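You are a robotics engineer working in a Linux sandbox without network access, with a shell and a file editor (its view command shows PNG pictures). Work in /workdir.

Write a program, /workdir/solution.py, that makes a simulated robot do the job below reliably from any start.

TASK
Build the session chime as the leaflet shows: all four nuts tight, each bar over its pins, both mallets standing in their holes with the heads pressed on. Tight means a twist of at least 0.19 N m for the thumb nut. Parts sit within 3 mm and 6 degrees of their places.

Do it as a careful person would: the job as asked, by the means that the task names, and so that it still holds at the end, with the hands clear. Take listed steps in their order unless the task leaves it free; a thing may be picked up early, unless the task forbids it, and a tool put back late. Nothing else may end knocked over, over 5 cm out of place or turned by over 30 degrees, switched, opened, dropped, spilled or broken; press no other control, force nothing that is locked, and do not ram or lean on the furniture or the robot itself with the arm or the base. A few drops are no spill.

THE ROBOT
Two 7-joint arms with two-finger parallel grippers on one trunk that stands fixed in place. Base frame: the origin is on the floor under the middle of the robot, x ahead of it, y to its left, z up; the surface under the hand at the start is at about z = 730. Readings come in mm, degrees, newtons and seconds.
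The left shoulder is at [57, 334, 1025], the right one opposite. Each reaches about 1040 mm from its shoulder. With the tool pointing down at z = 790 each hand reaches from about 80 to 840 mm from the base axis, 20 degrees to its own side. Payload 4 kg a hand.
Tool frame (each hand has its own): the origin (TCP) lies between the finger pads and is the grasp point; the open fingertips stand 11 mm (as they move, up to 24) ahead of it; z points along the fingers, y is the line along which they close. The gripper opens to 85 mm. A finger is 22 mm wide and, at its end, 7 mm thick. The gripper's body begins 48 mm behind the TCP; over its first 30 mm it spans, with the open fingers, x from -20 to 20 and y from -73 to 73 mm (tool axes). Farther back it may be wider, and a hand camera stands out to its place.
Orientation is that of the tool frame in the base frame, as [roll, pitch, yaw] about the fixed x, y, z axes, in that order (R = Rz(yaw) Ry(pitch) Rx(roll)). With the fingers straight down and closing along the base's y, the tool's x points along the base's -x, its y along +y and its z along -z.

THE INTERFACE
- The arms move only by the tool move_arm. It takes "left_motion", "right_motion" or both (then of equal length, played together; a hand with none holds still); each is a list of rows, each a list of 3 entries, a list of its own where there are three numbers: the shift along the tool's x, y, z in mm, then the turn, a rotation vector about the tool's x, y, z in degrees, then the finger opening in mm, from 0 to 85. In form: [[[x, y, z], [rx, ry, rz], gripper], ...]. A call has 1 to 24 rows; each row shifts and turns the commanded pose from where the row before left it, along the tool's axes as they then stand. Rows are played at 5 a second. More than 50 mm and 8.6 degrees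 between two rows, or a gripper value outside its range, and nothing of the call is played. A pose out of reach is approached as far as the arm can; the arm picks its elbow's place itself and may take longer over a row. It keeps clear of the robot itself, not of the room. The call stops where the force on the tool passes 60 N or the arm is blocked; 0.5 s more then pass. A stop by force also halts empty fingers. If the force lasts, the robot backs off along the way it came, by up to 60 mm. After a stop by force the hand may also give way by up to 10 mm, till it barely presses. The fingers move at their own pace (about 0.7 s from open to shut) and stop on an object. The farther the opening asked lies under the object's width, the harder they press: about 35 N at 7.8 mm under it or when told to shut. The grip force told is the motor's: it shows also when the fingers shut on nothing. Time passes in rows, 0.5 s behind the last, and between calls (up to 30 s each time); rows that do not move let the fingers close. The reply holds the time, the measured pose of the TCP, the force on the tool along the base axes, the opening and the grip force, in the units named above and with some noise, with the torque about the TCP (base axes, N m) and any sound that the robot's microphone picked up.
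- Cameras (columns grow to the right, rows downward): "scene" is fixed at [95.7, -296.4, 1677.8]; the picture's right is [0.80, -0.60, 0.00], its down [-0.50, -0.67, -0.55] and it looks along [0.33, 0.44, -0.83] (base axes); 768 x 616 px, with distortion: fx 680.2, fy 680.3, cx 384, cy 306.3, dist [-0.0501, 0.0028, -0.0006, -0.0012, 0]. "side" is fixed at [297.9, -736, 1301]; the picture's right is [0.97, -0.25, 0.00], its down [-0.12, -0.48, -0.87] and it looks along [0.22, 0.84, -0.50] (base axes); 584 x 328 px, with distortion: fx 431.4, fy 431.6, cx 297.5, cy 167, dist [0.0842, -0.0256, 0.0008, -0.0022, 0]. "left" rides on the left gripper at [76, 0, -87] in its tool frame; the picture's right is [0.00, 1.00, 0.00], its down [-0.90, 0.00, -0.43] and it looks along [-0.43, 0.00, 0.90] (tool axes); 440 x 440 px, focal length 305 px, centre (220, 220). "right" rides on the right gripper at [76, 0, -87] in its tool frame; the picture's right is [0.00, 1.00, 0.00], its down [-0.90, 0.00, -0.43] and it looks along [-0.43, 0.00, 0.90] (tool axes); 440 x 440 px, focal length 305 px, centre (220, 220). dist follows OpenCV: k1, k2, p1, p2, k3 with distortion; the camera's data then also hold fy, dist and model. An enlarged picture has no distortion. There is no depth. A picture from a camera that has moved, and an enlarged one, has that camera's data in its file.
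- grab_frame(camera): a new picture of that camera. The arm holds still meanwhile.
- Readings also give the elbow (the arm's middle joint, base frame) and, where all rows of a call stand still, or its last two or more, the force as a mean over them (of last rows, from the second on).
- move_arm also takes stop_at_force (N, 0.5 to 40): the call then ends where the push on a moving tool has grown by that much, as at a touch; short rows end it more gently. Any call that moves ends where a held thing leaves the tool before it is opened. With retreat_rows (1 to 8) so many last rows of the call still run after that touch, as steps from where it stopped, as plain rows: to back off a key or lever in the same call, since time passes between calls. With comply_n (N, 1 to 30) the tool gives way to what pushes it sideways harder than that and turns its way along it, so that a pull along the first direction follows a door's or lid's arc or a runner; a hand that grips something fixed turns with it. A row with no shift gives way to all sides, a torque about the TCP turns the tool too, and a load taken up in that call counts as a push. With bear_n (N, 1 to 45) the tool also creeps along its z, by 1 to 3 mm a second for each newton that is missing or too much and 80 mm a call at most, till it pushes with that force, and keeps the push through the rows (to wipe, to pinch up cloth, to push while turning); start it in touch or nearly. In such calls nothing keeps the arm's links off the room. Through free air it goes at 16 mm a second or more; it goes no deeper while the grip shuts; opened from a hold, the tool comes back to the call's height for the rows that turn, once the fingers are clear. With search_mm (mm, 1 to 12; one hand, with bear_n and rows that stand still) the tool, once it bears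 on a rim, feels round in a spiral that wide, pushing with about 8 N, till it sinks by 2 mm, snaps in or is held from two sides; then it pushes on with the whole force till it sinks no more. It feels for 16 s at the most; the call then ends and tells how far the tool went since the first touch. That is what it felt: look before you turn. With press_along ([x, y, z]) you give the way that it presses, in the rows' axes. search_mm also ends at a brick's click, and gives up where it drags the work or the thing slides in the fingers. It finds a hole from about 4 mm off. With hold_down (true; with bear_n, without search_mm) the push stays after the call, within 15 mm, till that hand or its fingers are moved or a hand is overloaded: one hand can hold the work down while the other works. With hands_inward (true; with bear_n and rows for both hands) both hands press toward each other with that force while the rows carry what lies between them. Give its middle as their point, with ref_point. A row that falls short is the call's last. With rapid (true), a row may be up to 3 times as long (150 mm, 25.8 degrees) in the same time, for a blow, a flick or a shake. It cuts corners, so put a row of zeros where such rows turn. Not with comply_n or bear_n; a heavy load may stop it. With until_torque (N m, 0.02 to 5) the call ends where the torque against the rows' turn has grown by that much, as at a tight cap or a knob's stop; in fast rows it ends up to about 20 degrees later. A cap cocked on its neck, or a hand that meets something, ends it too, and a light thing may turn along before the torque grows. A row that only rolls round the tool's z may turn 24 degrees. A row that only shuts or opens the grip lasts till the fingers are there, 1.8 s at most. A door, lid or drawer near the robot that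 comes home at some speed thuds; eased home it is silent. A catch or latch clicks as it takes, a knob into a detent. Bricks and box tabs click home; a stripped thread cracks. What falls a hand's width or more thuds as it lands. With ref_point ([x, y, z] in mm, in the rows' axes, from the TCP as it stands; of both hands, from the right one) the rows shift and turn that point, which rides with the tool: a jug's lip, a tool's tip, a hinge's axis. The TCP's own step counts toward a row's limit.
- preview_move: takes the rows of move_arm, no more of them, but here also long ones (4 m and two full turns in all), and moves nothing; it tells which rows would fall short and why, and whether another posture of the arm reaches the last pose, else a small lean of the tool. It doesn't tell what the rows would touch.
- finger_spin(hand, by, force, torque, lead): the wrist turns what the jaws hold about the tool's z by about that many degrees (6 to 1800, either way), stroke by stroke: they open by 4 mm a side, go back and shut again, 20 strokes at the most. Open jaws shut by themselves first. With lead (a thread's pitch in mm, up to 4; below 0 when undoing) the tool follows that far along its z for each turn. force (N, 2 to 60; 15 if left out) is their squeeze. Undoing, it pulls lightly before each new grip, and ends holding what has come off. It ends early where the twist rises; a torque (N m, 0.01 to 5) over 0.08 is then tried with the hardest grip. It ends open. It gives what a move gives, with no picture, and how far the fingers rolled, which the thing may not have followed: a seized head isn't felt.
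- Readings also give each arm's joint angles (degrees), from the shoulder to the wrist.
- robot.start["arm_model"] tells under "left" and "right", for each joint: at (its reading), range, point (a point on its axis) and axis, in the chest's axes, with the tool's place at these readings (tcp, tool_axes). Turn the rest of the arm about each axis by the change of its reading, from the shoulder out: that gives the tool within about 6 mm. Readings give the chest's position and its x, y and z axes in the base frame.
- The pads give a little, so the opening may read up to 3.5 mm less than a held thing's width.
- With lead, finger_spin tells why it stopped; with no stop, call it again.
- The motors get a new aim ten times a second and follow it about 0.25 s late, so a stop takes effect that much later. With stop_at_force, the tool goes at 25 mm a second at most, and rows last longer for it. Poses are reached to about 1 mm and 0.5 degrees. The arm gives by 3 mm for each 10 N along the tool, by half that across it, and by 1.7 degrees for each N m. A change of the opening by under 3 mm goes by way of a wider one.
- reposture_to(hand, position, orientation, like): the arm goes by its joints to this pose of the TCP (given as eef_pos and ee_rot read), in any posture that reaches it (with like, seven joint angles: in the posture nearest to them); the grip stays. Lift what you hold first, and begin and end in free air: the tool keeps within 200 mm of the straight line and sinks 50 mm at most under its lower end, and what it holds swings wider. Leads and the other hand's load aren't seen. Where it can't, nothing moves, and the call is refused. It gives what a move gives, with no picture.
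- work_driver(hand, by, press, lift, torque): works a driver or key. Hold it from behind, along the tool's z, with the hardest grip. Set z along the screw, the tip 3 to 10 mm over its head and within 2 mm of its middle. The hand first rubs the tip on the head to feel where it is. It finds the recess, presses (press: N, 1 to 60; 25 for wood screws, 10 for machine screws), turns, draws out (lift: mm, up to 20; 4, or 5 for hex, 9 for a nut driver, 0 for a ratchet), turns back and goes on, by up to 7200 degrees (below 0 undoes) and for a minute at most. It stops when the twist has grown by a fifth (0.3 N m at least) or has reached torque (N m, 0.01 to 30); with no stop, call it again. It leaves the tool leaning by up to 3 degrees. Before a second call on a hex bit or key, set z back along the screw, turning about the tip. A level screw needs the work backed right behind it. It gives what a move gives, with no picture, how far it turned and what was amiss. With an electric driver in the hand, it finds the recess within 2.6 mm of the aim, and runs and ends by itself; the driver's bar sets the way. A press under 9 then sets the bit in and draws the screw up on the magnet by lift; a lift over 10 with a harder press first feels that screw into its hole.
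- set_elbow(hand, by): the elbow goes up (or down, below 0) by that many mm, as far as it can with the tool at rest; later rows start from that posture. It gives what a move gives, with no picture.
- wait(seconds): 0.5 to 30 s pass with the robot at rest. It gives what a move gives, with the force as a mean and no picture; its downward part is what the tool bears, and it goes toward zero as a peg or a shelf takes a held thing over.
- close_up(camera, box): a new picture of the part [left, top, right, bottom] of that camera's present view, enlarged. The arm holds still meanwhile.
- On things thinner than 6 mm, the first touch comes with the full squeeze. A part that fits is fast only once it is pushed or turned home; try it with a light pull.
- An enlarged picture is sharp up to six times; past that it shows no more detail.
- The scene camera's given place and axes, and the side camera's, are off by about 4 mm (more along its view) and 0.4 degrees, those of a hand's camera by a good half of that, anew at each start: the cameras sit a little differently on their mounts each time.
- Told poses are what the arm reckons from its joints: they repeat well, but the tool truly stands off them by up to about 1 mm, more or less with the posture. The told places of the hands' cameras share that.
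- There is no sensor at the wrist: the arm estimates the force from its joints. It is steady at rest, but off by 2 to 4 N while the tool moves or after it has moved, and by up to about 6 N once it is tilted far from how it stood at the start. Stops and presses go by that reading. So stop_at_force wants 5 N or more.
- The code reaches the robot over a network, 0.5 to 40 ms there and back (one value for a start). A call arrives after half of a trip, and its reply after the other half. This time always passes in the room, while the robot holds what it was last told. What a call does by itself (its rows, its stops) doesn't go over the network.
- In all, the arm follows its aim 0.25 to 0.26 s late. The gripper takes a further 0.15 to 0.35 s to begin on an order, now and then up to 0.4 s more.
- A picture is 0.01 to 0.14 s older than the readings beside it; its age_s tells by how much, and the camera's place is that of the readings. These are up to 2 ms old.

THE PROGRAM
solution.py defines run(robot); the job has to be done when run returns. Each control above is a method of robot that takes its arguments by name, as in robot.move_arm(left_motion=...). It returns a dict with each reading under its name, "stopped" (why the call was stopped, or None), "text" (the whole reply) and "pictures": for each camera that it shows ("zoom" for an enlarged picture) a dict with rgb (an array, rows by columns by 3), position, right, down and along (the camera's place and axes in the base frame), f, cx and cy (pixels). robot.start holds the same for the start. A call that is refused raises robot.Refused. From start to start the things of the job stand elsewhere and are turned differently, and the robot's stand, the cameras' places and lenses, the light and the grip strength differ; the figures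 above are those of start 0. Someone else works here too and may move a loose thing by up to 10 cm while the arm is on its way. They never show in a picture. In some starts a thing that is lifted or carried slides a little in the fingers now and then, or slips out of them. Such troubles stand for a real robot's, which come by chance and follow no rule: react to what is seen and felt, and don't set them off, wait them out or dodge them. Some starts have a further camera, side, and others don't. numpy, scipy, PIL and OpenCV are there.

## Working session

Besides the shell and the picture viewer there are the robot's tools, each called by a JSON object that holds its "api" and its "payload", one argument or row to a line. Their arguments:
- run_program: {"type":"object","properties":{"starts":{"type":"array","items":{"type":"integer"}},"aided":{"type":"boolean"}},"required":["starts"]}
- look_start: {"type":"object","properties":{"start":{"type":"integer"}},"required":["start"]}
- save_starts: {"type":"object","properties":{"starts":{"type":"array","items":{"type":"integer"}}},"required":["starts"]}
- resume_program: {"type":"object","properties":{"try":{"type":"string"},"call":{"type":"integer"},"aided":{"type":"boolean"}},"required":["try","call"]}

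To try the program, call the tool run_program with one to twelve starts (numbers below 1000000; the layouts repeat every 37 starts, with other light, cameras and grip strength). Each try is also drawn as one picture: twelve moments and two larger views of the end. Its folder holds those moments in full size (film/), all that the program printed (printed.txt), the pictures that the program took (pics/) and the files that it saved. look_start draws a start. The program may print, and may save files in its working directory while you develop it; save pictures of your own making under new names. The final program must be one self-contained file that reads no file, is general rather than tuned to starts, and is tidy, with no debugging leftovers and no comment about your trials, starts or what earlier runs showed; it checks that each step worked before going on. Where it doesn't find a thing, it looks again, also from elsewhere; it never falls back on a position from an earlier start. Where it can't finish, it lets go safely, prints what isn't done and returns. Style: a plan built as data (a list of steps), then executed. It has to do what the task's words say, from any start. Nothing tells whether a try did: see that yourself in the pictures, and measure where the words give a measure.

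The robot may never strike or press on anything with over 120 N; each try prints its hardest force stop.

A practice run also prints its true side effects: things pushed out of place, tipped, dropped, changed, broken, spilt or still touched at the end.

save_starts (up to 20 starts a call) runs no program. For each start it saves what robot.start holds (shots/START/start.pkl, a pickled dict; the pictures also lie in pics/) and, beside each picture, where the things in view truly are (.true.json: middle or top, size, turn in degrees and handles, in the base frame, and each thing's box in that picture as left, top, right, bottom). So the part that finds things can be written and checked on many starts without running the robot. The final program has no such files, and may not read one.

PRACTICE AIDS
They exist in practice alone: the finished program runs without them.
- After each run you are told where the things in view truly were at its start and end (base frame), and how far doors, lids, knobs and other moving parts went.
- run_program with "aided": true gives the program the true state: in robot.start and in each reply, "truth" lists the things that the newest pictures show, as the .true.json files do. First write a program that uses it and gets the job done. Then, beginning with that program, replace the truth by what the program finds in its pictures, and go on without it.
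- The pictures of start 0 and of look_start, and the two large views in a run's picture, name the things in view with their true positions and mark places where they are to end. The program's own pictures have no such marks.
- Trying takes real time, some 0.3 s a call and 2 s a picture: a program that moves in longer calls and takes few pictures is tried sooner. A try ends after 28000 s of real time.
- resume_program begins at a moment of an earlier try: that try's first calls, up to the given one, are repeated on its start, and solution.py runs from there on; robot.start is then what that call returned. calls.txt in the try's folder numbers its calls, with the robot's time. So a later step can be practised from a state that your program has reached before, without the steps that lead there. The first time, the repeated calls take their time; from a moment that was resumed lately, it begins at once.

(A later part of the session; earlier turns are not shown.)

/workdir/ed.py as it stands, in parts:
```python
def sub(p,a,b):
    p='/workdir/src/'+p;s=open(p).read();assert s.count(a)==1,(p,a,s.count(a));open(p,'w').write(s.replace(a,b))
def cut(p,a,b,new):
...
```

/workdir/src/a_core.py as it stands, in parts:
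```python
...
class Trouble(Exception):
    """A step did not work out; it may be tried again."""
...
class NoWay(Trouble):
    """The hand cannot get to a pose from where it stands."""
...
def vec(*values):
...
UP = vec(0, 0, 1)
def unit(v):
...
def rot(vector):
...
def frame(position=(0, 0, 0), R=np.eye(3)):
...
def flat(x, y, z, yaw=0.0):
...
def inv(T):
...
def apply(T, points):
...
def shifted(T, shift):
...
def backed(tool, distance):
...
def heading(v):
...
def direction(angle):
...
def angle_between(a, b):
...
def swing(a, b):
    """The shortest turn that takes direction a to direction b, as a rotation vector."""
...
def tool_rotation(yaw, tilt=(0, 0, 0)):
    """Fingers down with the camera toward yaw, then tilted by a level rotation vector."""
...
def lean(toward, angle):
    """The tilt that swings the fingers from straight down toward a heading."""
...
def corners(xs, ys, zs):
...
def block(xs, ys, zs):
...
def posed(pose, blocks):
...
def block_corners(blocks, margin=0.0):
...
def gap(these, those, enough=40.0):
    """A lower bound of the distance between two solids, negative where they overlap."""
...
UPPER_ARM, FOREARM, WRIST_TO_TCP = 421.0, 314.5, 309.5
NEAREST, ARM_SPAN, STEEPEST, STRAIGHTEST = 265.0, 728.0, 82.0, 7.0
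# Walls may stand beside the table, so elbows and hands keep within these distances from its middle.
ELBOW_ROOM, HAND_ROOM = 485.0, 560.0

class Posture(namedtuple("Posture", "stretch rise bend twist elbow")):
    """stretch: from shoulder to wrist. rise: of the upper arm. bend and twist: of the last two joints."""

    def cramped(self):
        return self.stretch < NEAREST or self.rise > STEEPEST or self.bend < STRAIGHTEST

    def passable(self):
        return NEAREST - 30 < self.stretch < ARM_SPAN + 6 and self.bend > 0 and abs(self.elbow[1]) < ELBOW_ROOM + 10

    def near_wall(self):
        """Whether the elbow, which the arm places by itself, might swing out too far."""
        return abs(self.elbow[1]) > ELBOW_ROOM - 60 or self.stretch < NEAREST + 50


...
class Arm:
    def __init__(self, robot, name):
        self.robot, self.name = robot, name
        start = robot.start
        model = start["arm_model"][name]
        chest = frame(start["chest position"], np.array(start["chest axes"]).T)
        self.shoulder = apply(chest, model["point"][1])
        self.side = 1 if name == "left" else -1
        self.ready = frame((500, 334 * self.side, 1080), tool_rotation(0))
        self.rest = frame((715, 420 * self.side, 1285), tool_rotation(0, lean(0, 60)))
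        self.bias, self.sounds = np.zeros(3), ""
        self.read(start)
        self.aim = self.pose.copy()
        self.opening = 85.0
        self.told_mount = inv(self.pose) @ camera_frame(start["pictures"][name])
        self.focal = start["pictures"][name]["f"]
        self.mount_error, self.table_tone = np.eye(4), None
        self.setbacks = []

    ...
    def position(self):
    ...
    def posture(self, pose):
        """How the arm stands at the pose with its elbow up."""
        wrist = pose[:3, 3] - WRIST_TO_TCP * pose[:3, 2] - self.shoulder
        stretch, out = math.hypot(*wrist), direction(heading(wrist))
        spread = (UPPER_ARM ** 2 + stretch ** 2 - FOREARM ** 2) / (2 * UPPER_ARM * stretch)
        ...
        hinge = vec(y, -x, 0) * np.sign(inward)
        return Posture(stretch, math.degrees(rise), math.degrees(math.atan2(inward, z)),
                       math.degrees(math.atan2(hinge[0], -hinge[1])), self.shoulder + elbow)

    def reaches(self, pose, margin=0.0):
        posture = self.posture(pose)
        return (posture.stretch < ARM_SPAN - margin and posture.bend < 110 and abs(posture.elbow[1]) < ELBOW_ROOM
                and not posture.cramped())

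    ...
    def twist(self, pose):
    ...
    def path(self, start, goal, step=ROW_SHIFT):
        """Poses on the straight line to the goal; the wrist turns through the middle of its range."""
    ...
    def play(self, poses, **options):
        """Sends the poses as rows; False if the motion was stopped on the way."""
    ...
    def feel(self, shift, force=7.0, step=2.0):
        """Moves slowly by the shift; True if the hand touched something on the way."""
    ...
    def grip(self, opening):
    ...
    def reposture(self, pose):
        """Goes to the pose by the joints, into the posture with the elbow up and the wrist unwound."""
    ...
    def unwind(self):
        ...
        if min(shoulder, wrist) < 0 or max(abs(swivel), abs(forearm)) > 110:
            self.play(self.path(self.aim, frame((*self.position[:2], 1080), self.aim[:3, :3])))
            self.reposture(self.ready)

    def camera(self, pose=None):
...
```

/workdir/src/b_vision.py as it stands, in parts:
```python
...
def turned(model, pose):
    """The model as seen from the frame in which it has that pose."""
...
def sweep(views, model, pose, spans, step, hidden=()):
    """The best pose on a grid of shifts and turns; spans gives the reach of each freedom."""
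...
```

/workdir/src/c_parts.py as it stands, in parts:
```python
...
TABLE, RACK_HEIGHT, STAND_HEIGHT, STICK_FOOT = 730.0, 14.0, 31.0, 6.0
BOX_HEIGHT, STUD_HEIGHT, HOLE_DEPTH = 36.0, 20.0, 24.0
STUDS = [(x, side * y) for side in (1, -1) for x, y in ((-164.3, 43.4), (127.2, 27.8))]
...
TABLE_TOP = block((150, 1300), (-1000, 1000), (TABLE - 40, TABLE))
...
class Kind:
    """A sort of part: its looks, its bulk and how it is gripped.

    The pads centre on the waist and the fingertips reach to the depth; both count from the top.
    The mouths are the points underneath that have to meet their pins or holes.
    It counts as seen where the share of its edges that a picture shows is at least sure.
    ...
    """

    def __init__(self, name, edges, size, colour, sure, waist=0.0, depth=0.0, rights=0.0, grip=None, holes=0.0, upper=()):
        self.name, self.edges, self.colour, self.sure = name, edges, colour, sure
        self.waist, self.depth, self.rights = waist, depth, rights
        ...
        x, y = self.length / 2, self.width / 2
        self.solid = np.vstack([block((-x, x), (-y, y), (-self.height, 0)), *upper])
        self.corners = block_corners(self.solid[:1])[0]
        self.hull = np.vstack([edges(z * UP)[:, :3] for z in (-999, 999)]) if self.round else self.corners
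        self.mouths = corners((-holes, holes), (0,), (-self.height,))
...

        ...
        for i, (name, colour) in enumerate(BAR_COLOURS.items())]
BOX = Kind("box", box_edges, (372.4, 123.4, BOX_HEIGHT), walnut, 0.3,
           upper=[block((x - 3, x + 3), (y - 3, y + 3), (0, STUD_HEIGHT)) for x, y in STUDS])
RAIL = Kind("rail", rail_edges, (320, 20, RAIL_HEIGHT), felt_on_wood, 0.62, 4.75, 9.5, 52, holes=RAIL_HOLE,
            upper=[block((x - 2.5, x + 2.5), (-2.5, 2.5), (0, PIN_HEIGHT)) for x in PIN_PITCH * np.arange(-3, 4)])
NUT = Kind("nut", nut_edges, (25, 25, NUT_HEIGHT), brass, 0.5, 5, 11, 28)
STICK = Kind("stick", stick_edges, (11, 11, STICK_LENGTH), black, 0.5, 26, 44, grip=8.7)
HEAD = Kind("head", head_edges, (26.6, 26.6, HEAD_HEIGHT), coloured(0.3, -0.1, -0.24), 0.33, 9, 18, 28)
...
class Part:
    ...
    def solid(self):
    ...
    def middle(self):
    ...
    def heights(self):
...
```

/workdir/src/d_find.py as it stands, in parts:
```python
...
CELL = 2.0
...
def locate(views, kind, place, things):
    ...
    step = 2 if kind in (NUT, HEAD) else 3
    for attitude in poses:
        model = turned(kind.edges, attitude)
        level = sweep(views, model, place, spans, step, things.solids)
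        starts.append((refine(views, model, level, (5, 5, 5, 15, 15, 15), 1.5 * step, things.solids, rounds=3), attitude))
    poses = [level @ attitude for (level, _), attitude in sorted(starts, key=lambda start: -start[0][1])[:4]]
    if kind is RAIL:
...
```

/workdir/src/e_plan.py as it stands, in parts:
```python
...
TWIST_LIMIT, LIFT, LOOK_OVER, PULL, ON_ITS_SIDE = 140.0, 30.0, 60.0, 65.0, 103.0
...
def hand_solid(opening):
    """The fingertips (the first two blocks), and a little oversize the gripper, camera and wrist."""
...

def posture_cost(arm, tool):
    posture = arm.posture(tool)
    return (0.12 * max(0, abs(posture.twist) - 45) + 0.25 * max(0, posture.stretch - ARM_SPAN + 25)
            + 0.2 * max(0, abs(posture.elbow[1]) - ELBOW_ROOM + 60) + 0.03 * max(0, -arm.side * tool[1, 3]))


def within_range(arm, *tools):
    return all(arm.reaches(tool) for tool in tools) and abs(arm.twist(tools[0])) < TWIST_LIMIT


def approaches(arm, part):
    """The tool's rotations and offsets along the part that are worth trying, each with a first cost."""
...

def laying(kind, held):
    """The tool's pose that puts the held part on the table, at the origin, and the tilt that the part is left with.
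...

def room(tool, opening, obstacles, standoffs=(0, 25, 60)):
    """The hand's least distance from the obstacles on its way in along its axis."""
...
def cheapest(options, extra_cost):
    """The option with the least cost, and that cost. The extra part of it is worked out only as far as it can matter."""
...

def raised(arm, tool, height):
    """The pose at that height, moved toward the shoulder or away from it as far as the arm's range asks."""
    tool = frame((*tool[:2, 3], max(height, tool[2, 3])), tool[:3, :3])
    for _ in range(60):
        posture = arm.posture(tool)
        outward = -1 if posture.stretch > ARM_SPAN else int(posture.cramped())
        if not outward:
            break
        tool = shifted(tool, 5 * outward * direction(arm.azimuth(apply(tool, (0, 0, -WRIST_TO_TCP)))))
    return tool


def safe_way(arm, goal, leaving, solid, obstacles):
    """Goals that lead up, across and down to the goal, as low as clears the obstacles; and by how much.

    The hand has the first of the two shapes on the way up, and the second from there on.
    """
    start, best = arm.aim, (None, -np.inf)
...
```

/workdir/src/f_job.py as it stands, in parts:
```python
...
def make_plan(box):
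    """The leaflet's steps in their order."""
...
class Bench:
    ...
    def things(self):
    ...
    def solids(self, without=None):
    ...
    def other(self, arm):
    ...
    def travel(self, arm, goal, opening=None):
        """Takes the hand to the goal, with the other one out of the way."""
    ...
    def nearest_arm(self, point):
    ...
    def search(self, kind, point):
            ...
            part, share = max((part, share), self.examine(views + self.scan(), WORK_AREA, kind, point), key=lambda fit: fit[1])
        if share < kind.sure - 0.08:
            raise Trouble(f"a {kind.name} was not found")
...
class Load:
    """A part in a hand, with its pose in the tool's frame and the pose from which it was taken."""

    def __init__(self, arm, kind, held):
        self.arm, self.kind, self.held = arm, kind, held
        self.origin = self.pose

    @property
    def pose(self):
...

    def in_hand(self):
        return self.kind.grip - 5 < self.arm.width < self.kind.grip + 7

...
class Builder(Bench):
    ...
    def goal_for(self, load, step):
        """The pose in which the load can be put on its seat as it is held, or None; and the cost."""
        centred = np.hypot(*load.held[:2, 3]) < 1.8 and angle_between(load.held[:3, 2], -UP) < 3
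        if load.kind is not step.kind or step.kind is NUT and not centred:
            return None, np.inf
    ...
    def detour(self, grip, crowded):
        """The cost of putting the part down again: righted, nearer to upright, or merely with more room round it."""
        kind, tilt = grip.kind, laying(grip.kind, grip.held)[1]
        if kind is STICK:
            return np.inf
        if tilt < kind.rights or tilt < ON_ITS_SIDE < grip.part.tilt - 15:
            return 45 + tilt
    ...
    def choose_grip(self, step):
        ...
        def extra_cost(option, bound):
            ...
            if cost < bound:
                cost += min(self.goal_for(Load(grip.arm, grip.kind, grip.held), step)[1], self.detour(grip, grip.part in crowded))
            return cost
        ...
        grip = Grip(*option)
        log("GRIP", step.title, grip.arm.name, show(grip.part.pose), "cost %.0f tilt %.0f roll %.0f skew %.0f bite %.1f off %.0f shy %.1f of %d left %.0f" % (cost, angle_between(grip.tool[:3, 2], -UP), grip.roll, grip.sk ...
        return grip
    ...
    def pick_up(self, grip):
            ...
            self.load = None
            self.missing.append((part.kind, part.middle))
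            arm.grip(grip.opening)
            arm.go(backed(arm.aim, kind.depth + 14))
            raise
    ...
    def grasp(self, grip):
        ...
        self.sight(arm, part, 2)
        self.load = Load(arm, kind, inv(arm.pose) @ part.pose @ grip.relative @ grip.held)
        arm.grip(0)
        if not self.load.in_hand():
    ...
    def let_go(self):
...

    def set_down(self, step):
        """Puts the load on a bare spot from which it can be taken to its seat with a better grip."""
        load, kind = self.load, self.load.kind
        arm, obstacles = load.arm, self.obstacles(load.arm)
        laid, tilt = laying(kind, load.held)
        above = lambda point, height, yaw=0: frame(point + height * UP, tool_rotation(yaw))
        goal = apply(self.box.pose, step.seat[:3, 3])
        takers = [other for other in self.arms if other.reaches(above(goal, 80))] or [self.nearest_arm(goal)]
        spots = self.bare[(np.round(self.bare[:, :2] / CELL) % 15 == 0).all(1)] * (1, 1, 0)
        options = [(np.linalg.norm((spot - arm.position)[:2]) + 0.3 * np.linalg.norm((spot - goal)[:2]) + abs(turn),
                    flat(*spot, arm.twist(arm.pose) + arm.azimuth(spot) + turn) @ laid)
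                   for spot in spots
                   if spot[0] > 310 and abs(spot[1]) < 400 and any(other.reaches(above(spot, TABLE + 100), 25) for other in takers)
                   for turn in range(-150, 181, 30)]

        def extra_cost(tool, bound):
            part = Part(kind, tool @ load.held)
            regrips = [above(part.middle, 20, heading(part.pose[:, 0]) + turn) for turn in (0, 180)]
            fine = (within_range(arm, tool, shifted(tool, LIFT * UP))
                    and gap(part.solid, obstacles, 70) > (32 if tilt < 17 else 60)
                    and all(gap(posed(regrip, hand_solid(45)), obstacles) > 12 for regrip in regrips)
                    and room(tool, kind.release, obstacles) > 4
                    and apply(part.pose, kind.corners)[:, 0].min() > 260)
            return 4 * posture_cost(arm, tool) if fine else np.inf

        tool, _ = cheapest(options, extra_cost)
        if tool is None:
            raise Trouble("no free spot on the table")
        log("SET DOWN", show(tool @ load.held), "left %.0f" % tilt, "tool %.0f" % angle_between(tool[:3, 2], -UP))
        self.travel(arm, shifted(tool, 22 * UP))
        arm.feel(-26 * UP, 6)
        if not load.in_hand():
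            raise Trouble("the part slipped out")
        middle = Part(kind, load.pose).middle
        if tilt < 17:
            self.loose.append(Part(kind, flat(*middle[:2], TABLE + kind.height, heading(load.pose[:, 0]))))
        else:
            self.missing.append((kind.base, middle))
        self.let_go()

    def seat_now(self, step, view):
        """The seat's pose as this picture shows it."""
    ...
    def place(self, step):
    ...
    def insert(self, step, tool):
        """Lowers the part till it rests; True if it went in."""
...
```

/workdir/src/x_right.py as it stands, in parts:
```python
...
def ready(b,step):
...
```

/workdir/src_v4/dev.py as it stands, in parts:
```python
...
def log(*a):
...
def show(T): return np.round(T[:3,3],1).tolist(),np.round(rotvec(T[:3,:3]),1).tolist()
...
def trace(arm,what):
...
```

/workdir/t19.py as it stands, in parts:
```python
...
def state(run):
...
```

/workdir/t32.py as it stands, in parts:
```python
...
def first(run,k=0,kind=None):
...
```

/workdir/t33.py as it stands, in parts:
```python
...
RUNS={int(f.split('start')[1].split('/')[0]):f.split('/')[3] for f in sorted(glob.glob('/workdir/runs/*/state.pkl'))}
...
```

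```bash
cd /workdir && rm -rf src_v5 && cp -r src src_v5 && cat > /tmp/e1.py <<'EOF'
import sys; sys.path.insert(0,'/workdir')
from ed import *
# ---- kinematics
sub('a_core.py','NEAREST, ARM_SPAN, STEEPEST, STRAIGHTEST = 265.0, 728.0, 82.0, 7.0','NEAREST, ARM_SPAN, STEEPEST, STRAIGHTEST, MOST_BENT = 265.0, 728.0, 82.0, 7.0, 110.0')
cut('a_core.py','class Posture(','    def near_wall','''class Posture(namedtuple("Posture", "stretch rise bend twist elbow leeway")):
    """stretch: from shoulder to wrist. rise: of the upper arm. bend and twist: of the last two joints.

    leeway: how much farther the arm may come across the front of the body.
    """

    def cramped(self):
        return self.stretch < NEAREST or self.rise > STEEPEST or self.bend < STRAIGHTEST

    def passable(self):
        return (NEAREST - 30 < self.stretch < ARM_SPAN + 6 and 0 < self.bend < MOST_BENT + 3 and self.leeway > -15
                and abs(self.elbow[1]) < ELBOW_ROOM + 10)

''')
sub('a_core.py','''        return Posture(stretch, math.degrees(rise), math.degrees(math.atan2(inward, z)),
                       math.degrees(math.atan2(hinge[0], -hinge[1])), self.shoulder + elbow)
''','''        elbow, wrist = self.shoulder + elbow, self.shoulder + wrist
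        return Posture(stretch, math.degrees(rise), math.degrees(math.atan2(inward, z)),
                       math.degrees(math.atan2(hinge[0], -hinge[1])), elbow,
                       min(self.side * elbow[1] - 5, max(self.side * wrist[1] - 150, wrist[0] - 230)))
''')
sub('a_core.py','''        return (posture.stretch < ARM_SPAN - margin and posture.bend < 110 and abs(posture.elbow[1]) < ELBOW_ROOM
                and not posture.cramped())''','''        return (posture.stretch < ARM_SPAN - margin and posture.bend < MOST_BENT and posture.leeway > 0
                and abs(posture.elbow[1]) < ELBOW_ROOM and not posture.cramped())''')
sub('a_core.py','''            self.aim = self.pose.copy()
            raise Trouble(f"the {self.name} arm did not get there ({self.stopped or 'out of reach'})")
''','''            self.aim = self.pose.copy()
            self.setbacks.append(poses[-1])
            if self.stopped:
                raise Trouble(f"the {self.name} arm was stopped ({self.stopped})")
            raise NoWay(f"the {self.name} arm fell short")
''')
sub('a_core.py','''            self.play(self.path(self.aim, frame((*self.position[:2], 1080), self.aim[:3, :3])))
            self.reposture(self.ready)
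''','''            R = self.aim[:3, :3]
            for nearer in (frame((*self.position[:2], 1080), R), frame(self.ready[:3, 3], R), self.ready):
                self.play(self.path(self.aim, nearer))
                with contextlib.suppress(Trouble):
                    self.reposture(self.ready)
                    return
''')
cut('e_plan.py','def posture_cost(','def within_range','''def posture_cost(arm, tool):
    """What speaks against a pose: that the arm is near a limit, or that it has had a setback at one like it."""
    posture = arm.posture(tool)
    likeness = sum(math.exp(-(np.linalg.norm(off[:3, 3]) / 100) ** 2 - (3 - np.trace(off[:3, :3])) / 0.12)
                   for off in (inv(tool) @ setback for setback in arm.setbacks))
    return (0.12 * max(0, abs(posture.twist) - 45) + 0.25 * max(0, posture.stretch - ARM_SPAN + 25)
            + 0.2 * max(0, abs(posture.elbow[1]) - ELBOW_ROOM + 60) + 0.03 * max(0, -arm.side * tool[1, 3])
            + 0.5 * max(0, posture.bend - MOST_BENT + 10) + 0.2 * max(0, 40 - posture.leeway) + 30 * likeness)


''')
cut('e_plan.py','def raised(','def safe_way','''def raised(arm, tool, height):
    """The pose at that height, shifted and leant as far as the arm's range asks."""
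    tool = frame((*tool[:2, 3], max(height, tool[2, 3])), tool[:3, :3])
    for _ in range(60):
        posture, azimuth = arm.posture(tool), arm.azimuth(apply(tool, (0, 0, -WRIST_TO_TCP)))
        if posture.bend > MOST_BENT:
            tool = frame(tool[:3, 3], rot(lean(azimuth, 2)) @ tool[:3, :3])
        elif posture.stretch > ARM_SPAN or posture.cramped():
            tool = shifted(tool, (-5 if posture.stretch > ARM_SPAN else 5) * direction(azimuth))
        elif posture.leeway < 0:
            tool = shifted(tool, 5 * direction(45 * arm.side))
        else:
            break
    return tool


''')
# ---- laying
cut('e_plan.py','def laying(','def room(','''def layings(kind, held):
    """Ways to put the held part on the table, at the origin: the tilt that it is left with, and the tool's pose.

    A long part is held level. It is then turned toward upright, if that is enough to right it or to lay it on its side.
    """
    level = tool_rotation(0)
    line = level @ held[:3, 2 if kind.round else 0]
    lying = not kind.round or kind is STICK and abs(line[2]) < 0.7
    level = rot(swing(line, line * (1, 1, 0)) * lying) @ level
    up = level @ held[:3, :3] @ kind.up
    aims = [(up, 180)] if lying and kind is STICK else [(UP, kind.rights), (UP, ON_ITS_SIDE * kind.round), (-UP, 181)]
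    for way, most in aims:
        turn, ways = swing(up, way), []
        for angle in [*np.arange(min(np.linalg.norm(turn), 70), 0, -3), 0]:
            tool = frame(R=rot(angle * unit(turn)) @ level)
            part = Part(kind, tool @ held)
            hand = block_corners(posed(tool, hand_solid(kind.release)))[..., 2].min(1)
            floor = min(part.heights.min(), hand[:2].min())
            clear = part.heights.min() - floor < 5 and hand[2:].min() - floor > 3 and hand[4:].min() - floor > 8
            if clear and part.tilt < most:
                ways.append((part.tilt, shifted(tool, vec(*-part.middle[:2], TABLE - floor))))
        if ways:
            return ways[:9:2]
    return []


''')
sub('f_job.py','''        kind, tilt = grip.kind, laying(grip.kind, grip.held)[1]
        if kind is STICK:
            return np.inf
''','''        kind, tilt = grip.kind, min((tilt for tilt, _ in layings(grip.kind, grip.held)), default=None)
        if tilt is None or kind is STICK:
            return 150 if tilt and tilt > 45 else np.inf
''')
sub('f_job.py','laying(grip.kind, grip.held)[1]))','[*layings(grip.kind, grip.held), [-1]][0][0]))')
sub('f_job.py','''    def __init__(self, arm, kind, held):
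        self.arm, self.kind, self.held = arm, kind, held
        self.origin = self.pose
''','''    def __init__(self, arm, kind, held, origin):
        self.arm, self.kind, self.held, self.origin = arm, kind, held, origin
''')
sub('f_job.py','''    def in_hand(self):
        return self.kind.grip - 5''','''    def doubtful(self):
        """Whether it may be the wrong way up: the two ends of a head on its side look much alike."""
        return self.kind is HEAD and self.origin[2, 2] < 0.7

    def in_hand(self):
        return self.kind.grip - 5''')
sub('f_job.py','if load.kind is not step.kind or step.kind is NUT and not centred:','if load.kind is not step.kind or load.doubtful() or step.kind is NUT and not centred:')
sub('f_job.py','''                cost += min(self.goal_for(Load(grip.arm, grip.kind, grip.held), step)[1], self.detour(grip, grip.part in crowded))''',
'''                load = Load(grip.arm, grip.kind, grip.held, grip.tool @ grip.held)
                cost += min(self.goal_for(load, step)[1], self.detour(grip, grip.part in crowded))''')
sub('f_job.py','''        self.load = Load(arm, kind, inv(arm.pose) @ part.pose @ grip.relative @ grip.held)
''','''        origin = part.pose @ grip.relative @ grip.held
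        self.load = Load(arm, kind, inv(arm.pose) @ origin, origin)
''')
sub('f_job.py','''            self.missing.append((part.kind, part.middle))
            arm.grip(grip.opening)''','''            self.missing.append((part.kind, part.middle))
            arm.setbacks.append(grip.tool)
            arm.grip(grip.opening)''')
cut('f_job.py','    def set_down(','    def seat_now(','''    def set_down(self, step):
        """Puts the load on a bare spot from which it can be taken to its seat with a better grip."""
        load, kind = self.load, self.load.kind
        arm, obstacles = load.arm, self.obstacles(load.arm)
        above = lambda point, height, yaw=0: frame(point + height * UP, tool_rotation(yaw))
        goal = apply(self.box.pose, step.seat[:3, 3])
        takers = [other for other in self.arms if other.reaches(above(goal, 80))] or [self.nearest_arm(goal)]
        spots = [spot for spot in self.bare[(np.round(self.bare[:, :2] / CELL) % 15 == 0).all(1)] * (1, 1, 0)
                 if spot[0] > 310 and abs(spot[1]) < 400 and any(other.reaches(above(spot, TABLE + 100), 25) for other in takers)]
        options = [(np.linalg.norm((spot - arm.position)[:2]) + 0.3 * np.linalg.norm((spot - goal)[:2]) + abs(turn) + 8 * tilt,
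                    flat(*spot, arm.twist(arm.pose) + arm.azimuth(spot) + turn) @ laid)
                   for tilt, laid in layings(kind, load.held) for spot in spots for turn in range(-180, 180, 30)]

        def extra_cost(tool, bound):
            part = Part(kind, tool @ load.held)
            regrips = [above(part.middle, 20, heading(part.pose[:, 0]) + turn) for turn in (0, 180)]
            fine = (within_range(arm, tool, shifted(tool, LIFT * UP), backed(tool, kind.depth + LOOK_OVER))
                    and gap(part.solid, obstacles, 70) > (32 if part.tilt < 17 else 60)
                    and all(gap(posed(regrip, hand_solid(45)), obstacles) > 12 for regrip in regrips)
                    and room(tool, kind.release, obstacles) > 4
                    and apply(part.pose, kind.corners)[:, 0].min() > 260)
            if not fine:
                return np.inf
            # A lying stick is best taken from its top end, by a hand that leans away from its shoulder.
            askew = min(1 + part.pose[:3, 2] @ direction(other.azimuth(part.middle)) for other in takers)
            return 4 * posture_cost(arm, tool) + (kind is STICK) * (600 * askew + 2 * max(0, 560 - part.middle[0]))

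        tool, _ = cheapest(options, extra_cost)
        if tool is None:
            raise Trouble("no free spot on the table")
        log("SET DOWN", show(tool @ load.held), "left %.0f" % Part(kind, tool @ load.held).tilt, "tool %.0f" % angle_between(tool[:3, 2], -UP))
        self.travel(arm, shifted(tool, 22 * UP))
        arm.feel(-26 * UP, 6)
        if not load.in_hand():
            raise Trouble("the part slipped out")
        part = Part(kind, load.pose)
        if part.tilt < 17 and not load.doubtful():
            self.loose.append(Part(kind.base, flat(*part.middle[:2], TABLE + kind.base.height, heading(load.pose[:, 0]))))
        else:
            self.missing.append((kind.base, part.middle))
        self.let_go()

''')
sub('f_job.py','if share < kind.sure - 0.08:','if share < kind.sure:')
# ---- slot
sub('c_parts.py','''BOX = Kind("box", box_edges, (372.4, 123.4, BOX_HEIGHT), walnut, 0.3,
           upper=[block((x - 3, x + 3), (y - 3, y + 3), (0, STUD_HEIGHT)) for x, y in STUDS])
''','''BOX = Kind("box", box_edges, (372.4, 123.4, BOX_HEIGHT), walnut, 0.3, body=SLOT_DEPTH,
           upper=[block((x - 3, x + 3), (y - 3, y + 3), (0, STUD_HEIGHT)) for x, y in STUDS]
           + [block(xs, ys, (-SLOT_DEPTH, 0)) for xs, ys in (((-186.2, -144), (-61.7, 61.7)), ((107, 186.2), (-61.7, 61.7)),
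                                                             ((-144, 107), (-61.7, -15.7)), ((-144, 107), (15.7, 61.7)))])
''')
sub('c_parts.py','BOX_HEIGHT, STUD_HEIGHT, HOLE_DEPTH = 36.0, 20.0, 24.0','BOX_HEIGHT, SLOT_DEPTH, STUD_HEIGHT, HOLE_DEPTH = 36.0, 27.0, 20.0, 24.0')
sub('c_parts.py','''rights=0.0, grip=None, holes=0.0, upper=()):''','''rights=0.0, grip=None, holes=0.0,
                 body=0.0, upper=()):''')
sub('c_parts.py','''        self.solid = np.vstack([block((-x, x), (-y, y), (-self.height, 0)), *upper])
        self.corners = block_corners(self.solid[:1])[0]
''','''        self.solid = np.vstack([block((-x, x), (-y, y), (-self.height, -body)), *upper])
        self.corners = corners((-x, x), (-y, y), (-self.height, 0))
''')
sub('c_parts.py','''    The mouths are''','''    Its bulk is one block from the depth of the body down, and the upper blocks.
    The mouths are''')
# ---- locate
sub('d_find.py','''    for attitude in poses:
        model = turned(kind.edges, attitude)
        level = sweep(views, model, place, spans, step, things.solids)
''','''    tries = [(attitude, place, spans) for attitude in poses]
    if kind in (NUT, HEAD):
        tries += [(attitude, flat(*place[:2, 3], TABLE + kind.height / 2), (8, 8, 0, 0, 0, 0)) for attitude in poses[:2]]
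    for attitude, guess, reach in tries:
        model = turned(kind.edges, attitude)
        level = sweep(views, model, guess, reach, step, things.solids)
''')
EOF
python3 /tmp/e1.py && grep -n "laying(" src/*.py t*.py | head; grep -n "Load(" t*.py src/*.py | head; cat t33.py | head -20; cat t36.py
```

```text
t18.py:31:            g=b.choose_grip(step);print('      direct' if b.goal_for(Load(g.arm,step.kind,g.held),step)[0] is not None else '      DETOUR','%.1fs'%(time.time()-t))
t29.py:9:        v=view(b,f);kind=K[v.extra[0]];arm=v.arm;arm.look=lambda *a:v;b.load=Load(arm,kind,v.extra[1]);out.clear()
t31.py:5:    v=view(b,f'/workdir/runs/{run}/v{n}_held.pkl');arm=v.arm;arm.look=lambda *a:v;b.load=Load(arm,RAIL,v.extra[1]);b.measure_load()
src/f_job.py:408:                load = Load(grip.arm, grip.kind, grip.held, grip.tool @ grip.held)
src/f_job.py:489:        self.load = Load(arm, kind, inv(arm.pose) @ origin, origin)
from t19 import *
RUNS={int(f.split('start')[1].split('/')[0]):f.split('/')[3] for f in sorted(glob.glob('/workdir/runs/*/state.pkl'))}
if __name__=='__main__':
  im=np.full((900,1300,3),255,'u1')
  def px(x,y): return int(650-y),int(1100-x)
  for s,run in RUNS.items():
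    b=state(run)
    for p in b.loose+[b.box]:
        col={NUT:(0,160,220),HEAD:(200,0,0),BARS[6]:(200,0,200),BOX:(0,60,120),STICK:(0,0,0),RAIL:(150,200,150)}.get(p.kind)
        if col is None: continue
        if p.kind.round: cv2.circle(im,px(*p.middle[:2]),4,col,-1)
        else: cv2.polylines(im,[cv2.convexHull(np.int32([px(*q[:2]) for q in apply(p.pose,p.kind.corners)]))],True,col)
        if p.middle[0]>720 and p.kind is not RAIL: cv2.putText(im,str(s),px(*p.middle[:2]),0,.45,col)
    cv2.polylines(im,[cv2.convexHull(np.int32([px(*q[:2]) for q in block_corners(b.fixtures[1:2])[0]]))],True,(190,190,190))
  for y in (334,-334): cv2.circle(im,px(57,y),728,(0,0,255))
  cv2.imwrite('/workdir/v/a.png',im)
from t32 import *
def events(run):
    """first search after each drop: overview views, kind, drop point"""
    import re
    n=0;out=[];plan=None;done=[];title=None
    for l in open(f'/workdir/runs/{run}/log.txt'):
        m=re.match(r'\s+#(\d+) ',l)
        if m: n=int(m.group(1))
        if l.startswith('STEP'): title=l[5:].strip()
        if l.startswith('PLACED'): done.append(title)
        if l.startswith('GRIP'): out.append(('G',title,np.array(eval(l[l.index('(['):l.index('])')+2])[0])))
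        if l.startswith('DROP') or 'held thing left' in l and l.startswith('NOTE'): out.append(('D',title,n,list(done),eval(l[l.index('['):]) if l[0]=='D' else None))
    return out
def scene(run,k):
    b=state(run);plan={s.title:s for s in make_plan(b.box.pose)};j=0
    for e in events(run):
        if e[0]=='G':
            for p in b.loose:
                if np.linalg.norm(p.pose[:3,3]-e[2])<6: b.loose.remove(p)
        elif j<k: j+=1
        else:
            b.fitted={t:(plan[t].kind,plan[t].seat) for t in e[3]}
            fs=[f for f in sorted(glob.glob(f'/workdir/runs/{run}/v*_round.pkl')) if int(f[-14:-10])>e[2]][:3]
            pt=apply(b.box.pose,e[4]) if e[4] else vec(518,-23,820)
            return b,[view(b,f) for f in fs],plan[e[1]].kind,pt,e[2]
CASES=[(f'021_start{s}',k) for s in (3,7,12,13,15,16,18,19) for k in range(sum(e[0]=='D' for e in events(f'021_start{s}')))]
if __name__=='__main__':
    ims=[]
    for i,(run,k) in enumerate(CASES):
        b,vs,kind,pt,n=scene(run,k);v=vs[1];im=over(v,[],gain=1.15);cv2.circle(im,tuple(int(x) for x in v.project(vec(*pt[:2],740))),4,(0,255,255),1)
        cv2.putText(im,f'{i} {run[9:]} {kind.name}',(4,20),0,.7,(255,255,0),2);ims.append(cv2.resize(im,(320,320),interpolation=cv2.INTER_AREA))
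    mont(ims,6,'/workdir/v/a.png');print(len(ims))
```

```bash
cd /workdir && cat > /tmp/e2.py <<'EOF'
import sys; sys.path.insert(0,'/workdir')
from ed import *
cut('f_job.py','''        kind, tilt = grip.kind, min(''','''        if tilt < kind.rights or''','''        kind, ways = grip.kind, layings(grip.kind, grip.held)
        if not ways:
            return np.inf
        tilt = ways[0][0]
        if kind is STICK:
            return 150 if tilt > 45 else np.inf
''')
sub('f_job.py','+ abs(turn) + 8 * tilt,','+ abs(turn) + 50 * rank,')
sub('f_job.py','for tilt, laid in layings(kind, load.held) for spot','for rank, (_, laid) in enumerate(layings(kind, load.held)) for spot')
sub('e_plan.py','''and the tool's pose.

    A long part''','''and the tool's pose.

    The best comes first. A long part''')
EOF
python3 /tmp/e2.py && sed -i 's/Load(g.arm,step.kind,g.held)/Load(g.arm,step.kind,g.held,g.tool@g.held)/' t18.py && cat > t50.py <<'EOF'
# plan feasibility on all recorded stock lists
from t33 import *
import t18
sel=[int(a) for a in sys.argv[1:]] or sorted(RUNS)
seen=set()
for s in sel:
    if s%37 in seen: continue
    seen.add(s%37)
    b=state(RUNS[s]);out=[];t=time.time()
    for step in make_plan(b.box.pose):
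        L=[];t18.log=lambda *a:L.append(a)
        g=b.choose_grip(step)
        if g is None:
            out.append('NONE:'+step.title[:4]);p=[p for p in b.loose if p.kind is step.kind]
            if p: b.loose.remove(p[0])
        else:
            direct=b.goal_for(Load(g.arm,g.kind,g.held,g.tool@g.held),step)[0] is not None
            out.append(g.arm.name[0]+L[-1][-1].split()[1]+('' if direct else 'D'));b.loose.remove(g.part)
        b.fitted[step.title]=step.kind,step.seat
    print(s,' '.join(out),'%.0fs'%(time.time()-t),flush=True)
EOF
cat t19.py; (timeout 550 python3 t50.py 0 1 2 3 4 5 6 7 8 9 > /tmp/a.txt 2>&1 &  timeout 550 python3 t50.py 10 11 12 13 14 15 16 17 18 19 38 39 41 42 51 > /tmp/b.txt 2>&1; wait); cat /tmp/a.txt /tmp/b.txt
```

```text
from t18 import *
from dv import over as _o
def view(b,f):
    d=pickle.load(open(f,'rb'));a=[a for a in b.arms if a.name==d['hand']][0]
    a.mount_error=d['err'];a.pose=d['tool'];a.width=d['width'];v=View(d['pic'],a);v.extra=d['extra'];return v
def state(run):
    s=int(run.split('start')[1])
    b=Builder(types.SimpleNamespace(start=pickle.load(open(f'/workdir/shots/{s%37}/start.pkl','rb'))))
    st=pickle.load(open(f'/workdir/runs/{run}/state.pkl','rb'));K={k.name:k for k in KIT}
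    b.box=Part(BOX,st['box']);b.loose=[Part(K[n],p) for n,p in st['loose']];b.leaflet=st["fixtures"][:2];b.fixtures,b.clutter,b.bare=st["fixtures"][2:],st['clutter'],st['bare']
    for a in b.arms: a.pose=a.aim=a.ready
    return b
def over(v,items,hidden=(),gain=1.3,k=1):
    im=cv2.resize(np.clip(v.rgb*float(gain),0,255).astype('u1'),None,fx=k,fy=k,interpolation=cv2.INTER_CUBIC)
    for model,pose in items:
        r,p,n=visible_edges(v,model,pose,hidden)
        if len(r)<2: continue
        span=max(1.6,0.45*v.scale(pose[:3,3]));o,c=edge_offsets(v,r,p,n,span);ok=c*(abs(o)<.7*span)
        for q,g in zip((p+.5)*k-.5,ok):
            x,y=np.round(q).astype(int);im[y:y+2,x:x+2]=(0,255,0) if g>.5 else (255,0,0)
    return im
K={k.name:k for k in KIT}
if __name__=='__main__':
  ims=[]
  for run,n in (('014_start1',133),('014_start4',162),('014_start17',115),('014_start17',129)):
    b=state(run)
    for st in make_plan(b.box.pose)[:2]: b.fitted[st.title]=st.kind,st.seat
    f=sorted(glob.glob(f'/workdir/runs/{run}/v*_held.pkl'),key=lambda f:abs(int(f[-13:-9])-n))[0]
    v=view(b,f);ims.append(over(v,[(b.chime_edges(),b.box.pose)],posed(v.tool@v.extra[1],NUT.solid)))
  mont(ims,4,'/workdir/v/a.png')
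0 l17 l17 l11 l13 r6 r7 l16 l22 l21 l17 l17 l17 r14 r6 r6 r6 r25 11s
1 l10 l20 r16 r16 r7 r55D l24 l26 l23 l18 l16 l14 l18 r17 r16 r19 r17 14s
Traceback (most recent call last):
  File "/workdir/t50.py", line 9, in <module>
    b=state(RUNS[s]);out=[];t=time.time()
            ~~~~^^^
KeyError: 2
10 r21 l39 l6 r55D r7 r60D l15 l19 l20 l13 l15 l17 l36 r3 r3 r5 r5 15s
11 l19 l20 r10 r10 r9 r26 l18 l25 l22 l35 l17 l17 l9 r11 r10 r9 r9 10s
12 r20 r16 r13 r11 r16 r73D l15 l19 l19 l13 l20 l14 l15 r10 r9 r10 r11 9s
13 l10 r19 r53D r16 r9 r100D l24 l27 l24 l17 l23 l15 l14 r22 r19 l15 r21 20s
Traceback (most recent call last):
  File "/workdir/t50.py", line 9, in <module>
    b=state(RUNS[s]);out=[];t=time.time()
            ~~~~^^^
KeyError: 14
```

```bash
cd /workdir && sed -i 's/    if s%37 in seen: continue/    if s%37 in seen or s not in RUNS: continue/' t50.py && (timeout 550 python3 t50.py 3 4 5 6 7 8 9 39 > /tmp/a.txt 2>&1 &  timeout 550 python3 t50.py 15 16 17 18 19 42 51 > /tmp/b.txt 2>&1; wait); cat /tmp/a.txt /tmp/b.txt; timeout 400 python3 t39.py 2>&1 | cut -c1-170
```

```text
3 l22 l50 l6 l15 r53D r60D l15 l26 l20 l39 l15 l16 NONE:pink r3 r3 r5 r11 10s
4 r16 r39 r10 r8 r9 r6 l19 l41 l22 l58 l17 l16 l8 r12 r10 r11 r10 10s
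5 r19 l20 l7 l7 r8 r53D l14 l19 l19 l15 l16 l17 l36 r3 r4 r6 r9 11s
6 l15 l31 l9 l10 r5 r6 l15 l20 l20 l15 l15 l15 l10 r3 r3 r5 r9 10s
7 l11 r17 l9 r15 r5 r13 l16 l20 l22 l17 l18 l20 NONE:pink r3 r3 r5 r13 10s
8 l20 l33 r17 r17 r21 r56D l21 l25 l20 l18 l15 l13 NONE:pink r17 r15 l14 r17 19s
9 r13 l20 r51D r18 r7 r66D l16 l20 l21 l16 l16 l18 l57 r3 r4 r4 r5 16s
39 l42 l49 l8 l11 r9 r20 l15 l20 l20 l24 l15 l16 r13 r3 r3 r6 r15 9s
15 l25 l33 l10 l13 r6 r16 l14 l19 l19 l14 l21 l16 l17 r3 r4 r6 r7 9s
16 l14 l22 l13 l31 r7 r9 l16 l20 l21 l15 l22 l17 l19 r4 r4 r6 r11 13s
17 r11 l33 r15 r17 r8 r15 l24 l26 l23 l17 l15 l14 NONE:pink r18 r18 r20 r18 12s
18 r10 r14 r12 r14 r8 r8 l18 l27 l22 l40 l27 l22 l25 r7 r5 r12 r18 10s
19 r12 l13 l10 r55D r7 r14 l15 l20 l20 l16 l15 l15 l14 r3 r3 r6 r10 14s
42 r18 l20 l7 l7 r8 r53D l14 l20 l19 l15 l16 l17 l36 r3 r4 r6 r9 11s
51 r9 r28 r17 r55D r17 r63D l14 l22 l18 l31 l16 l17 r14 r4 r4 r4 r6 12s
0 rail t90 [720. 130. 739.] NO GRIP  2s
    right ([726.3, 129.5, 739.2], [69.6, 69.5, 69.0]) tilt 9 [727.  -1. 775.] [765. -54. 775.] 5s
1 rail t0 [673.  34. 735.] l cost -89 tilt 0 roll 0 skew 0 bite 9.1 off 0 shy 0.0 of 8310 left 0  0s
2 rail t89 [491. -16. 775.] l cost -4 tilt 0 roll 1 skew 0 bite 6.7 off -18 shy 0.0 of 6096 left 46 side 20s
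3 rail t0 [466.  45. 772.] l cost -61 tilt 13 roll 3 skew 0 bite 8.0 off 70 shy 0.0 of 8190 left 0  9s
4 nut t0 [ 484. -190.  738.] r cost -94 tilt 0 roll 0 skew 0 bite 10.0 off 0 shy 0.0 of 10080 left 0  1s
5 green bar t88 [755. 178. 740.] l cost 2 tilt 5 roll 1 skew 0 bite 6.7 off 0 shy 0.0 of 8802 left 45 side 15s
6 purple bar t9 [541. 283. 741.] l cost -85 tilt 5 roll 0 skew 0 bite 5.8 off -12 shy 0.0 of 10854 left 0  1s
9 head t10 [ 451. -118.  738.] l cost -85 tilt 5 roll 0 skew 0 bite 15.8 off 0 shy 0.0 of 1596 left 0  0s
10 head t39 [ 796. -156.  741.] l cost -64 tilt 40 roll 0 skew 0 bite 7.2 off 0 shy 0.0 of 636 left 0  0s
11 rail t0 [746.  37. 736.] l cost -75 tilt 5 roll 3 skew 0 bite 8.4 off 0 shy 0.0 of 7350 left 0  1s
12 nut t0 [ 485. -251.  738.] r cost -94 tilt 0 roll 0 skew 0 bite 10.0 off 0 shy 0.0 of 7881 left 0  1s
13 purple bar t178 [586. -46. 783.] r cost 105 tilt 0 roll 2 skew 0 bite 5.0 off 0 shy 0.0 of 12906 left 180  9s
14 head t0 [ 390. -280.  740.] r cost -94 tilt 0 roll 0 skew 0 bite 18.0 off 0 shy 0.0 of 5667 left 0  0s
15 rail t117 [635.  53. 741.] NO GRIP  2s
    left ([629.4, 53.0, 738.4], [-89.7, -86.7, 53.2]) tilt 5 [647. 180. 778.] [702. 216. 778.] 9s
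16 rail t89 [607.  35. 740.] l cost 0 tilt 0 roll 1 skew 0 bite 6.7 off -18 shy 0.0 of 5952 left 46 side 19s
17 nut t180 [374.  67. 737.] r cost 50 tilt 40 roll 0 skew 0 bite 7.2 off 0 shy 0.0 of 10572 left 79  25s
19 red bar t2 [464. 390. 747.] l cost -81 tilt 0 roll 2 skew 0 bite 5.5 off 0 shy 0.0 of 7668 left 0  0s
20 yellow bar t23 [519. 167. 787.] l cost -42 tilt 17 roll 12 skew 0 bite 3.1 off 56 shy 0.0 of 10260 left 0  2s
21 pink bar t49 [632.  55. 766.] r cost -37 tilt 46 roll 7 skew 0 bite 3.1 off -12 shy 0.5 of 5616 left 0  2s
22 head t0 [ 627. -161.  739.] r cost -96 tilt 0 roll 0 skew 0 bite 18.0 off 0 shy 0.0 of 8934 left 0  0s
```

```bash
cd /workdir && cat > t51.py <<'EOF'
# fake righting: part lying somewhere, plan grip + set_down chain without a robot
from t33 import *
import t18,random
class Stop(Exception): pass
def chain(b,step,p,n=4):
    out=[]
    for _ in range(n):
        b.loose=[q for q in b.loose if q.kind is not step.kind]+[p]
        L=[];t18.log=lambda *a:L.append(a)
        g=b.choose_grip(step)
        if g is None: return out+['NOGRIP']
        b.loose.remove(p);arm=g.arm;arm.pose=arm.aim=shifted(g.tool,30*UP)
        out.append('%s c%s t%.0f'%(arm.name[0],L[-1][-1].split()[1],angle_between(g.tool[:3,2],-UP)))
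        b.load=Load(arm,g.kind,g.held,g.tool@g.held)
        def travel(a,goal):
            carried=posed(g.held,g.kind.solid);sh=np.vstack([hand_solid(30),carried])
            goals,m=safe_way(a,goal,sh,sh,np.vstack([b.obstacles(a),TABLE_TOP]));raise Stop(goal,m)
        b.travel=travel
        if b.goal_for(b.load,step)[0] is not None:
            try: b.place(step)
            except Stop as e: return out+['place t%.0f m%.0f'%(angle_between(e.args[0][:3,2],-UP),e.args[1])]
        try: b.set_down(step)
        except Trouble as e: return out+[str(e)]
        except Stop as e:
            q=Part(g.kind,shifted(e.args[0],-22*UP)@g.held);k=step.kind
            out.append('set t%.0f left %.0f m%.0f'%(angle_between(e.args[0][:3,2],-UP),q.tilt,e.args[1]))
            if q.tilt<max(k.rights,10): p=Part(k,flat(*q.middle[:2],TABLE+k.height,heading(q.pose[:,0])),q.tilt>17)
            elif k.round:
                t=90 if q.tilt<103 else 180
                p=Part(k,frame((*q.middle[:2],TABLE+(k.width if t==90 else k.height)/2),rot((0,0,heading(q.pose[:,2])))@rot((0,t,0)))@frame((0,0,k.height/2)),True)
            else: return out+['not righted']
    return out
if __name__=='__main__':
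  rnd=random.Random(int(sys.argv[3]))
  for i in range(int(sys.argv[2])):
    s=rnd.choice([0,1,3,4,5,6,7,8,9,10,11,12,13,15,16,17,18,19]);b=state(RUNS[s]);plan=make_plan(b.box.pose)
    step=rnd.choice([st for st in plan if sys.argv[1] in st.kind.name]);k=step.kind
    for st in plan[:plan.index(step)]:
        b.fitted[st.title]=st.kind,st.seat;b.loose.remove([q for q in b.loose if q.kind is st.kind][0])
    src=rnd.choice([q for q in b.loose if q.kind is k]).middle;goal=apply(b.box.pose,step.seat[:3,3])
    for _ in range(200):
        xy=(src+rnd.random()*(goal-src))[:2]+vec(rnd.gauss(0,40),rnd.gauss(0,40));yaw=rnd.uniform(0,360)
        t=90 if k is STICK or not k.round else rnd.choice((90,180))
        if k.round: p=Part(k,frame((*xy,TABLE+(k.width if t==90 else k.height)/2),rot((0,0,yaw))@rot((0,t,0)))@frame((0,0,k.height/2)),True)
        else: p=Part(k,frame((*xy,TABLE+k.width/2),rot((0,0,heading(b.box.pose[:,0])+rnd.gauss(0,40)))@rot((rnd.choice((90,-90)),0,0)))@frame((0,0,k.height/2)),True)
        if gap(p.solid,b.solids())>15: break
    t0=time.time();r=chain(b,step,p)
    print(s,k.name[:6],xy.round(),'yaw %.0f t%d'%(yaw,t),' | '.join(r),'%.0fs'%(time.time()-t0),flush=True)
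EOF
(timeout 570 python3 t51.py stick 16 1 > /tmp/a.txt 2>&1 &  (timeout 280 python3 t51.py nut 8 1; timeout 280 python3 t51.py rail 8 1) > /tmp/b.txt 2>&1; wait); cat /tmp/a.txt /tmp/b.txt
```

```text
5 stick [ 656. -252.] yaw 190 t90 r c64 t5 | set t4 left 90 m16 | r c56 t0 | set t0 left 90 m16 | r c56 t0 | set t0 left 90 m16 | r c56 t0 | set t0 left 90 m16 4s
16 stick [ 602. -298.] yaw 107 t90 l c-75 t17 | place t73 m16 1s
11 stick [ 344. -151.] yaw 158 t90 r c-89 t5 | place t92 m16 0s
18 stick [ 587. -352.] yaw 214 t90 r c56 t0 | set t0 left 90 m16 | r c-76 t22 | place t68 m16 2s
13 stick [677. 179.] yaw 295 t90 r c-44 t34 | place t57 m16 1s
18 stick [ 533. -233.] yaw 64 t90 l c-67 t17 | place t73 m16 2s
6 stick [ 626. -248.] yaw 348 t90 r c55 t0 | set t0 left 90 m16 | r c-77 t17 | place t74 m16 2s
15 stick [ 730. -176.] yaw 14 t90 r c58 t5 | set t5 left 90 m16 | r c59 t0 | set t0 left 90 m16 | r c60 t0 | set t0 left 90 m16 | l c-68 t9 | place t85 m16 5s
8 stick [642. -29.] yaw 349 t90 r c-71 t9 | place t83 m16 1s
16 stick [ 542. -312.] yaw 195 t90 r c55 t0 | set t0 left 90 m16 | r c-74 t22 | place t69 m16 2s
17 stick [617.  30.] yaw 263 t90 l c87 t28 | set t24 left 90 m16 | r c-74 t17 | place t74 m16 3s
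0 stick [ 430. -206.] yaw 224 t90 r c-89 t5 | place t85 m16 0s
19 stick [ 671. -180.] yaw 7 t90 r c54 t0 | set t0 left 90 m16 | r c-75 t17 | place t73 m16 2s
12 stick [ 458. -180.] yaw 108 t90 l c-90 t0 | place t90 m16 0s
10 stick [ 601. -277.] yaw 299 t90 r c-67 t22 | place t71 m16 1s
18 stick [ 523. -242.] yaw 252 t90 r c-74 t22 | place t69 m16 1s
5 nut [ 449. -270.] yaw 156 t90 r c-23 t22 | set t55 left 15 m16 | l c8 t0 | place t0 m16 3s
16 nut [ 621. -212.] yaw 199 t180 r c61 t22 | no free spot on the table 7s
8 nut [549. 104.] yaw 348 t90 l c-33 t22 | set t60 left 9 m16 | l c8 t0 | place t0 m16 5s
10 nut [496. -99.] yaw 12 t90 r c-27 t17 | no free spot on the table 5s
13 nut [ 627. -225.] yaw 188 t180 r c59 t28 | set t58 left 94 m16 | l c-16 t34 | set t55 left 16 m16 | l c14 t0 | place t0 m16 17s
12 nut [ 350. -127.] yaw 4 t90 r c-26 t28 | set t42 left 24 m16 | r c-91 t0 | place t0 m16 3s
19 nut [ 639. -263.] yaw 60 t90 r c-28 t28 | set t53 left 9 m16 | l c8 t0 | place t0 m16 3s
9 nut [ 623. -251.] yaw 257 t90 r c-4 t22 | set t49 left 27 m16 | l c-86 t0 | place t0 m16 2s
5 rail [583. -28.] yaw 244 t90 NOGRIP 4s
12 rail [651.   7.] yaw 35 t90 l c7 t0 | no free spot on the table 13s
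5 rail [649. -25.] yaw 91 t90 r c4 t0 | no free spot on the table 8s
12 rail [573.  10.] yaw 6 t90 r c7 t0 | no free spot on the table 9s
18 rail [513. -26.] yaw 323 t90 r c2 t0 | no free spot on the table 10s
18 rail [545. -81.] yaw 157 t90 r c-1 t0 | no free spot on the table 21s
13 rail [735.  47.] yaw 158 t90 l c8 t5 | set t43 left 42 m16 | l c-89 t0 | place t0 m16 9s
9 rail [580.  11.] yaw 330 t90 NOGRIP 5s
```

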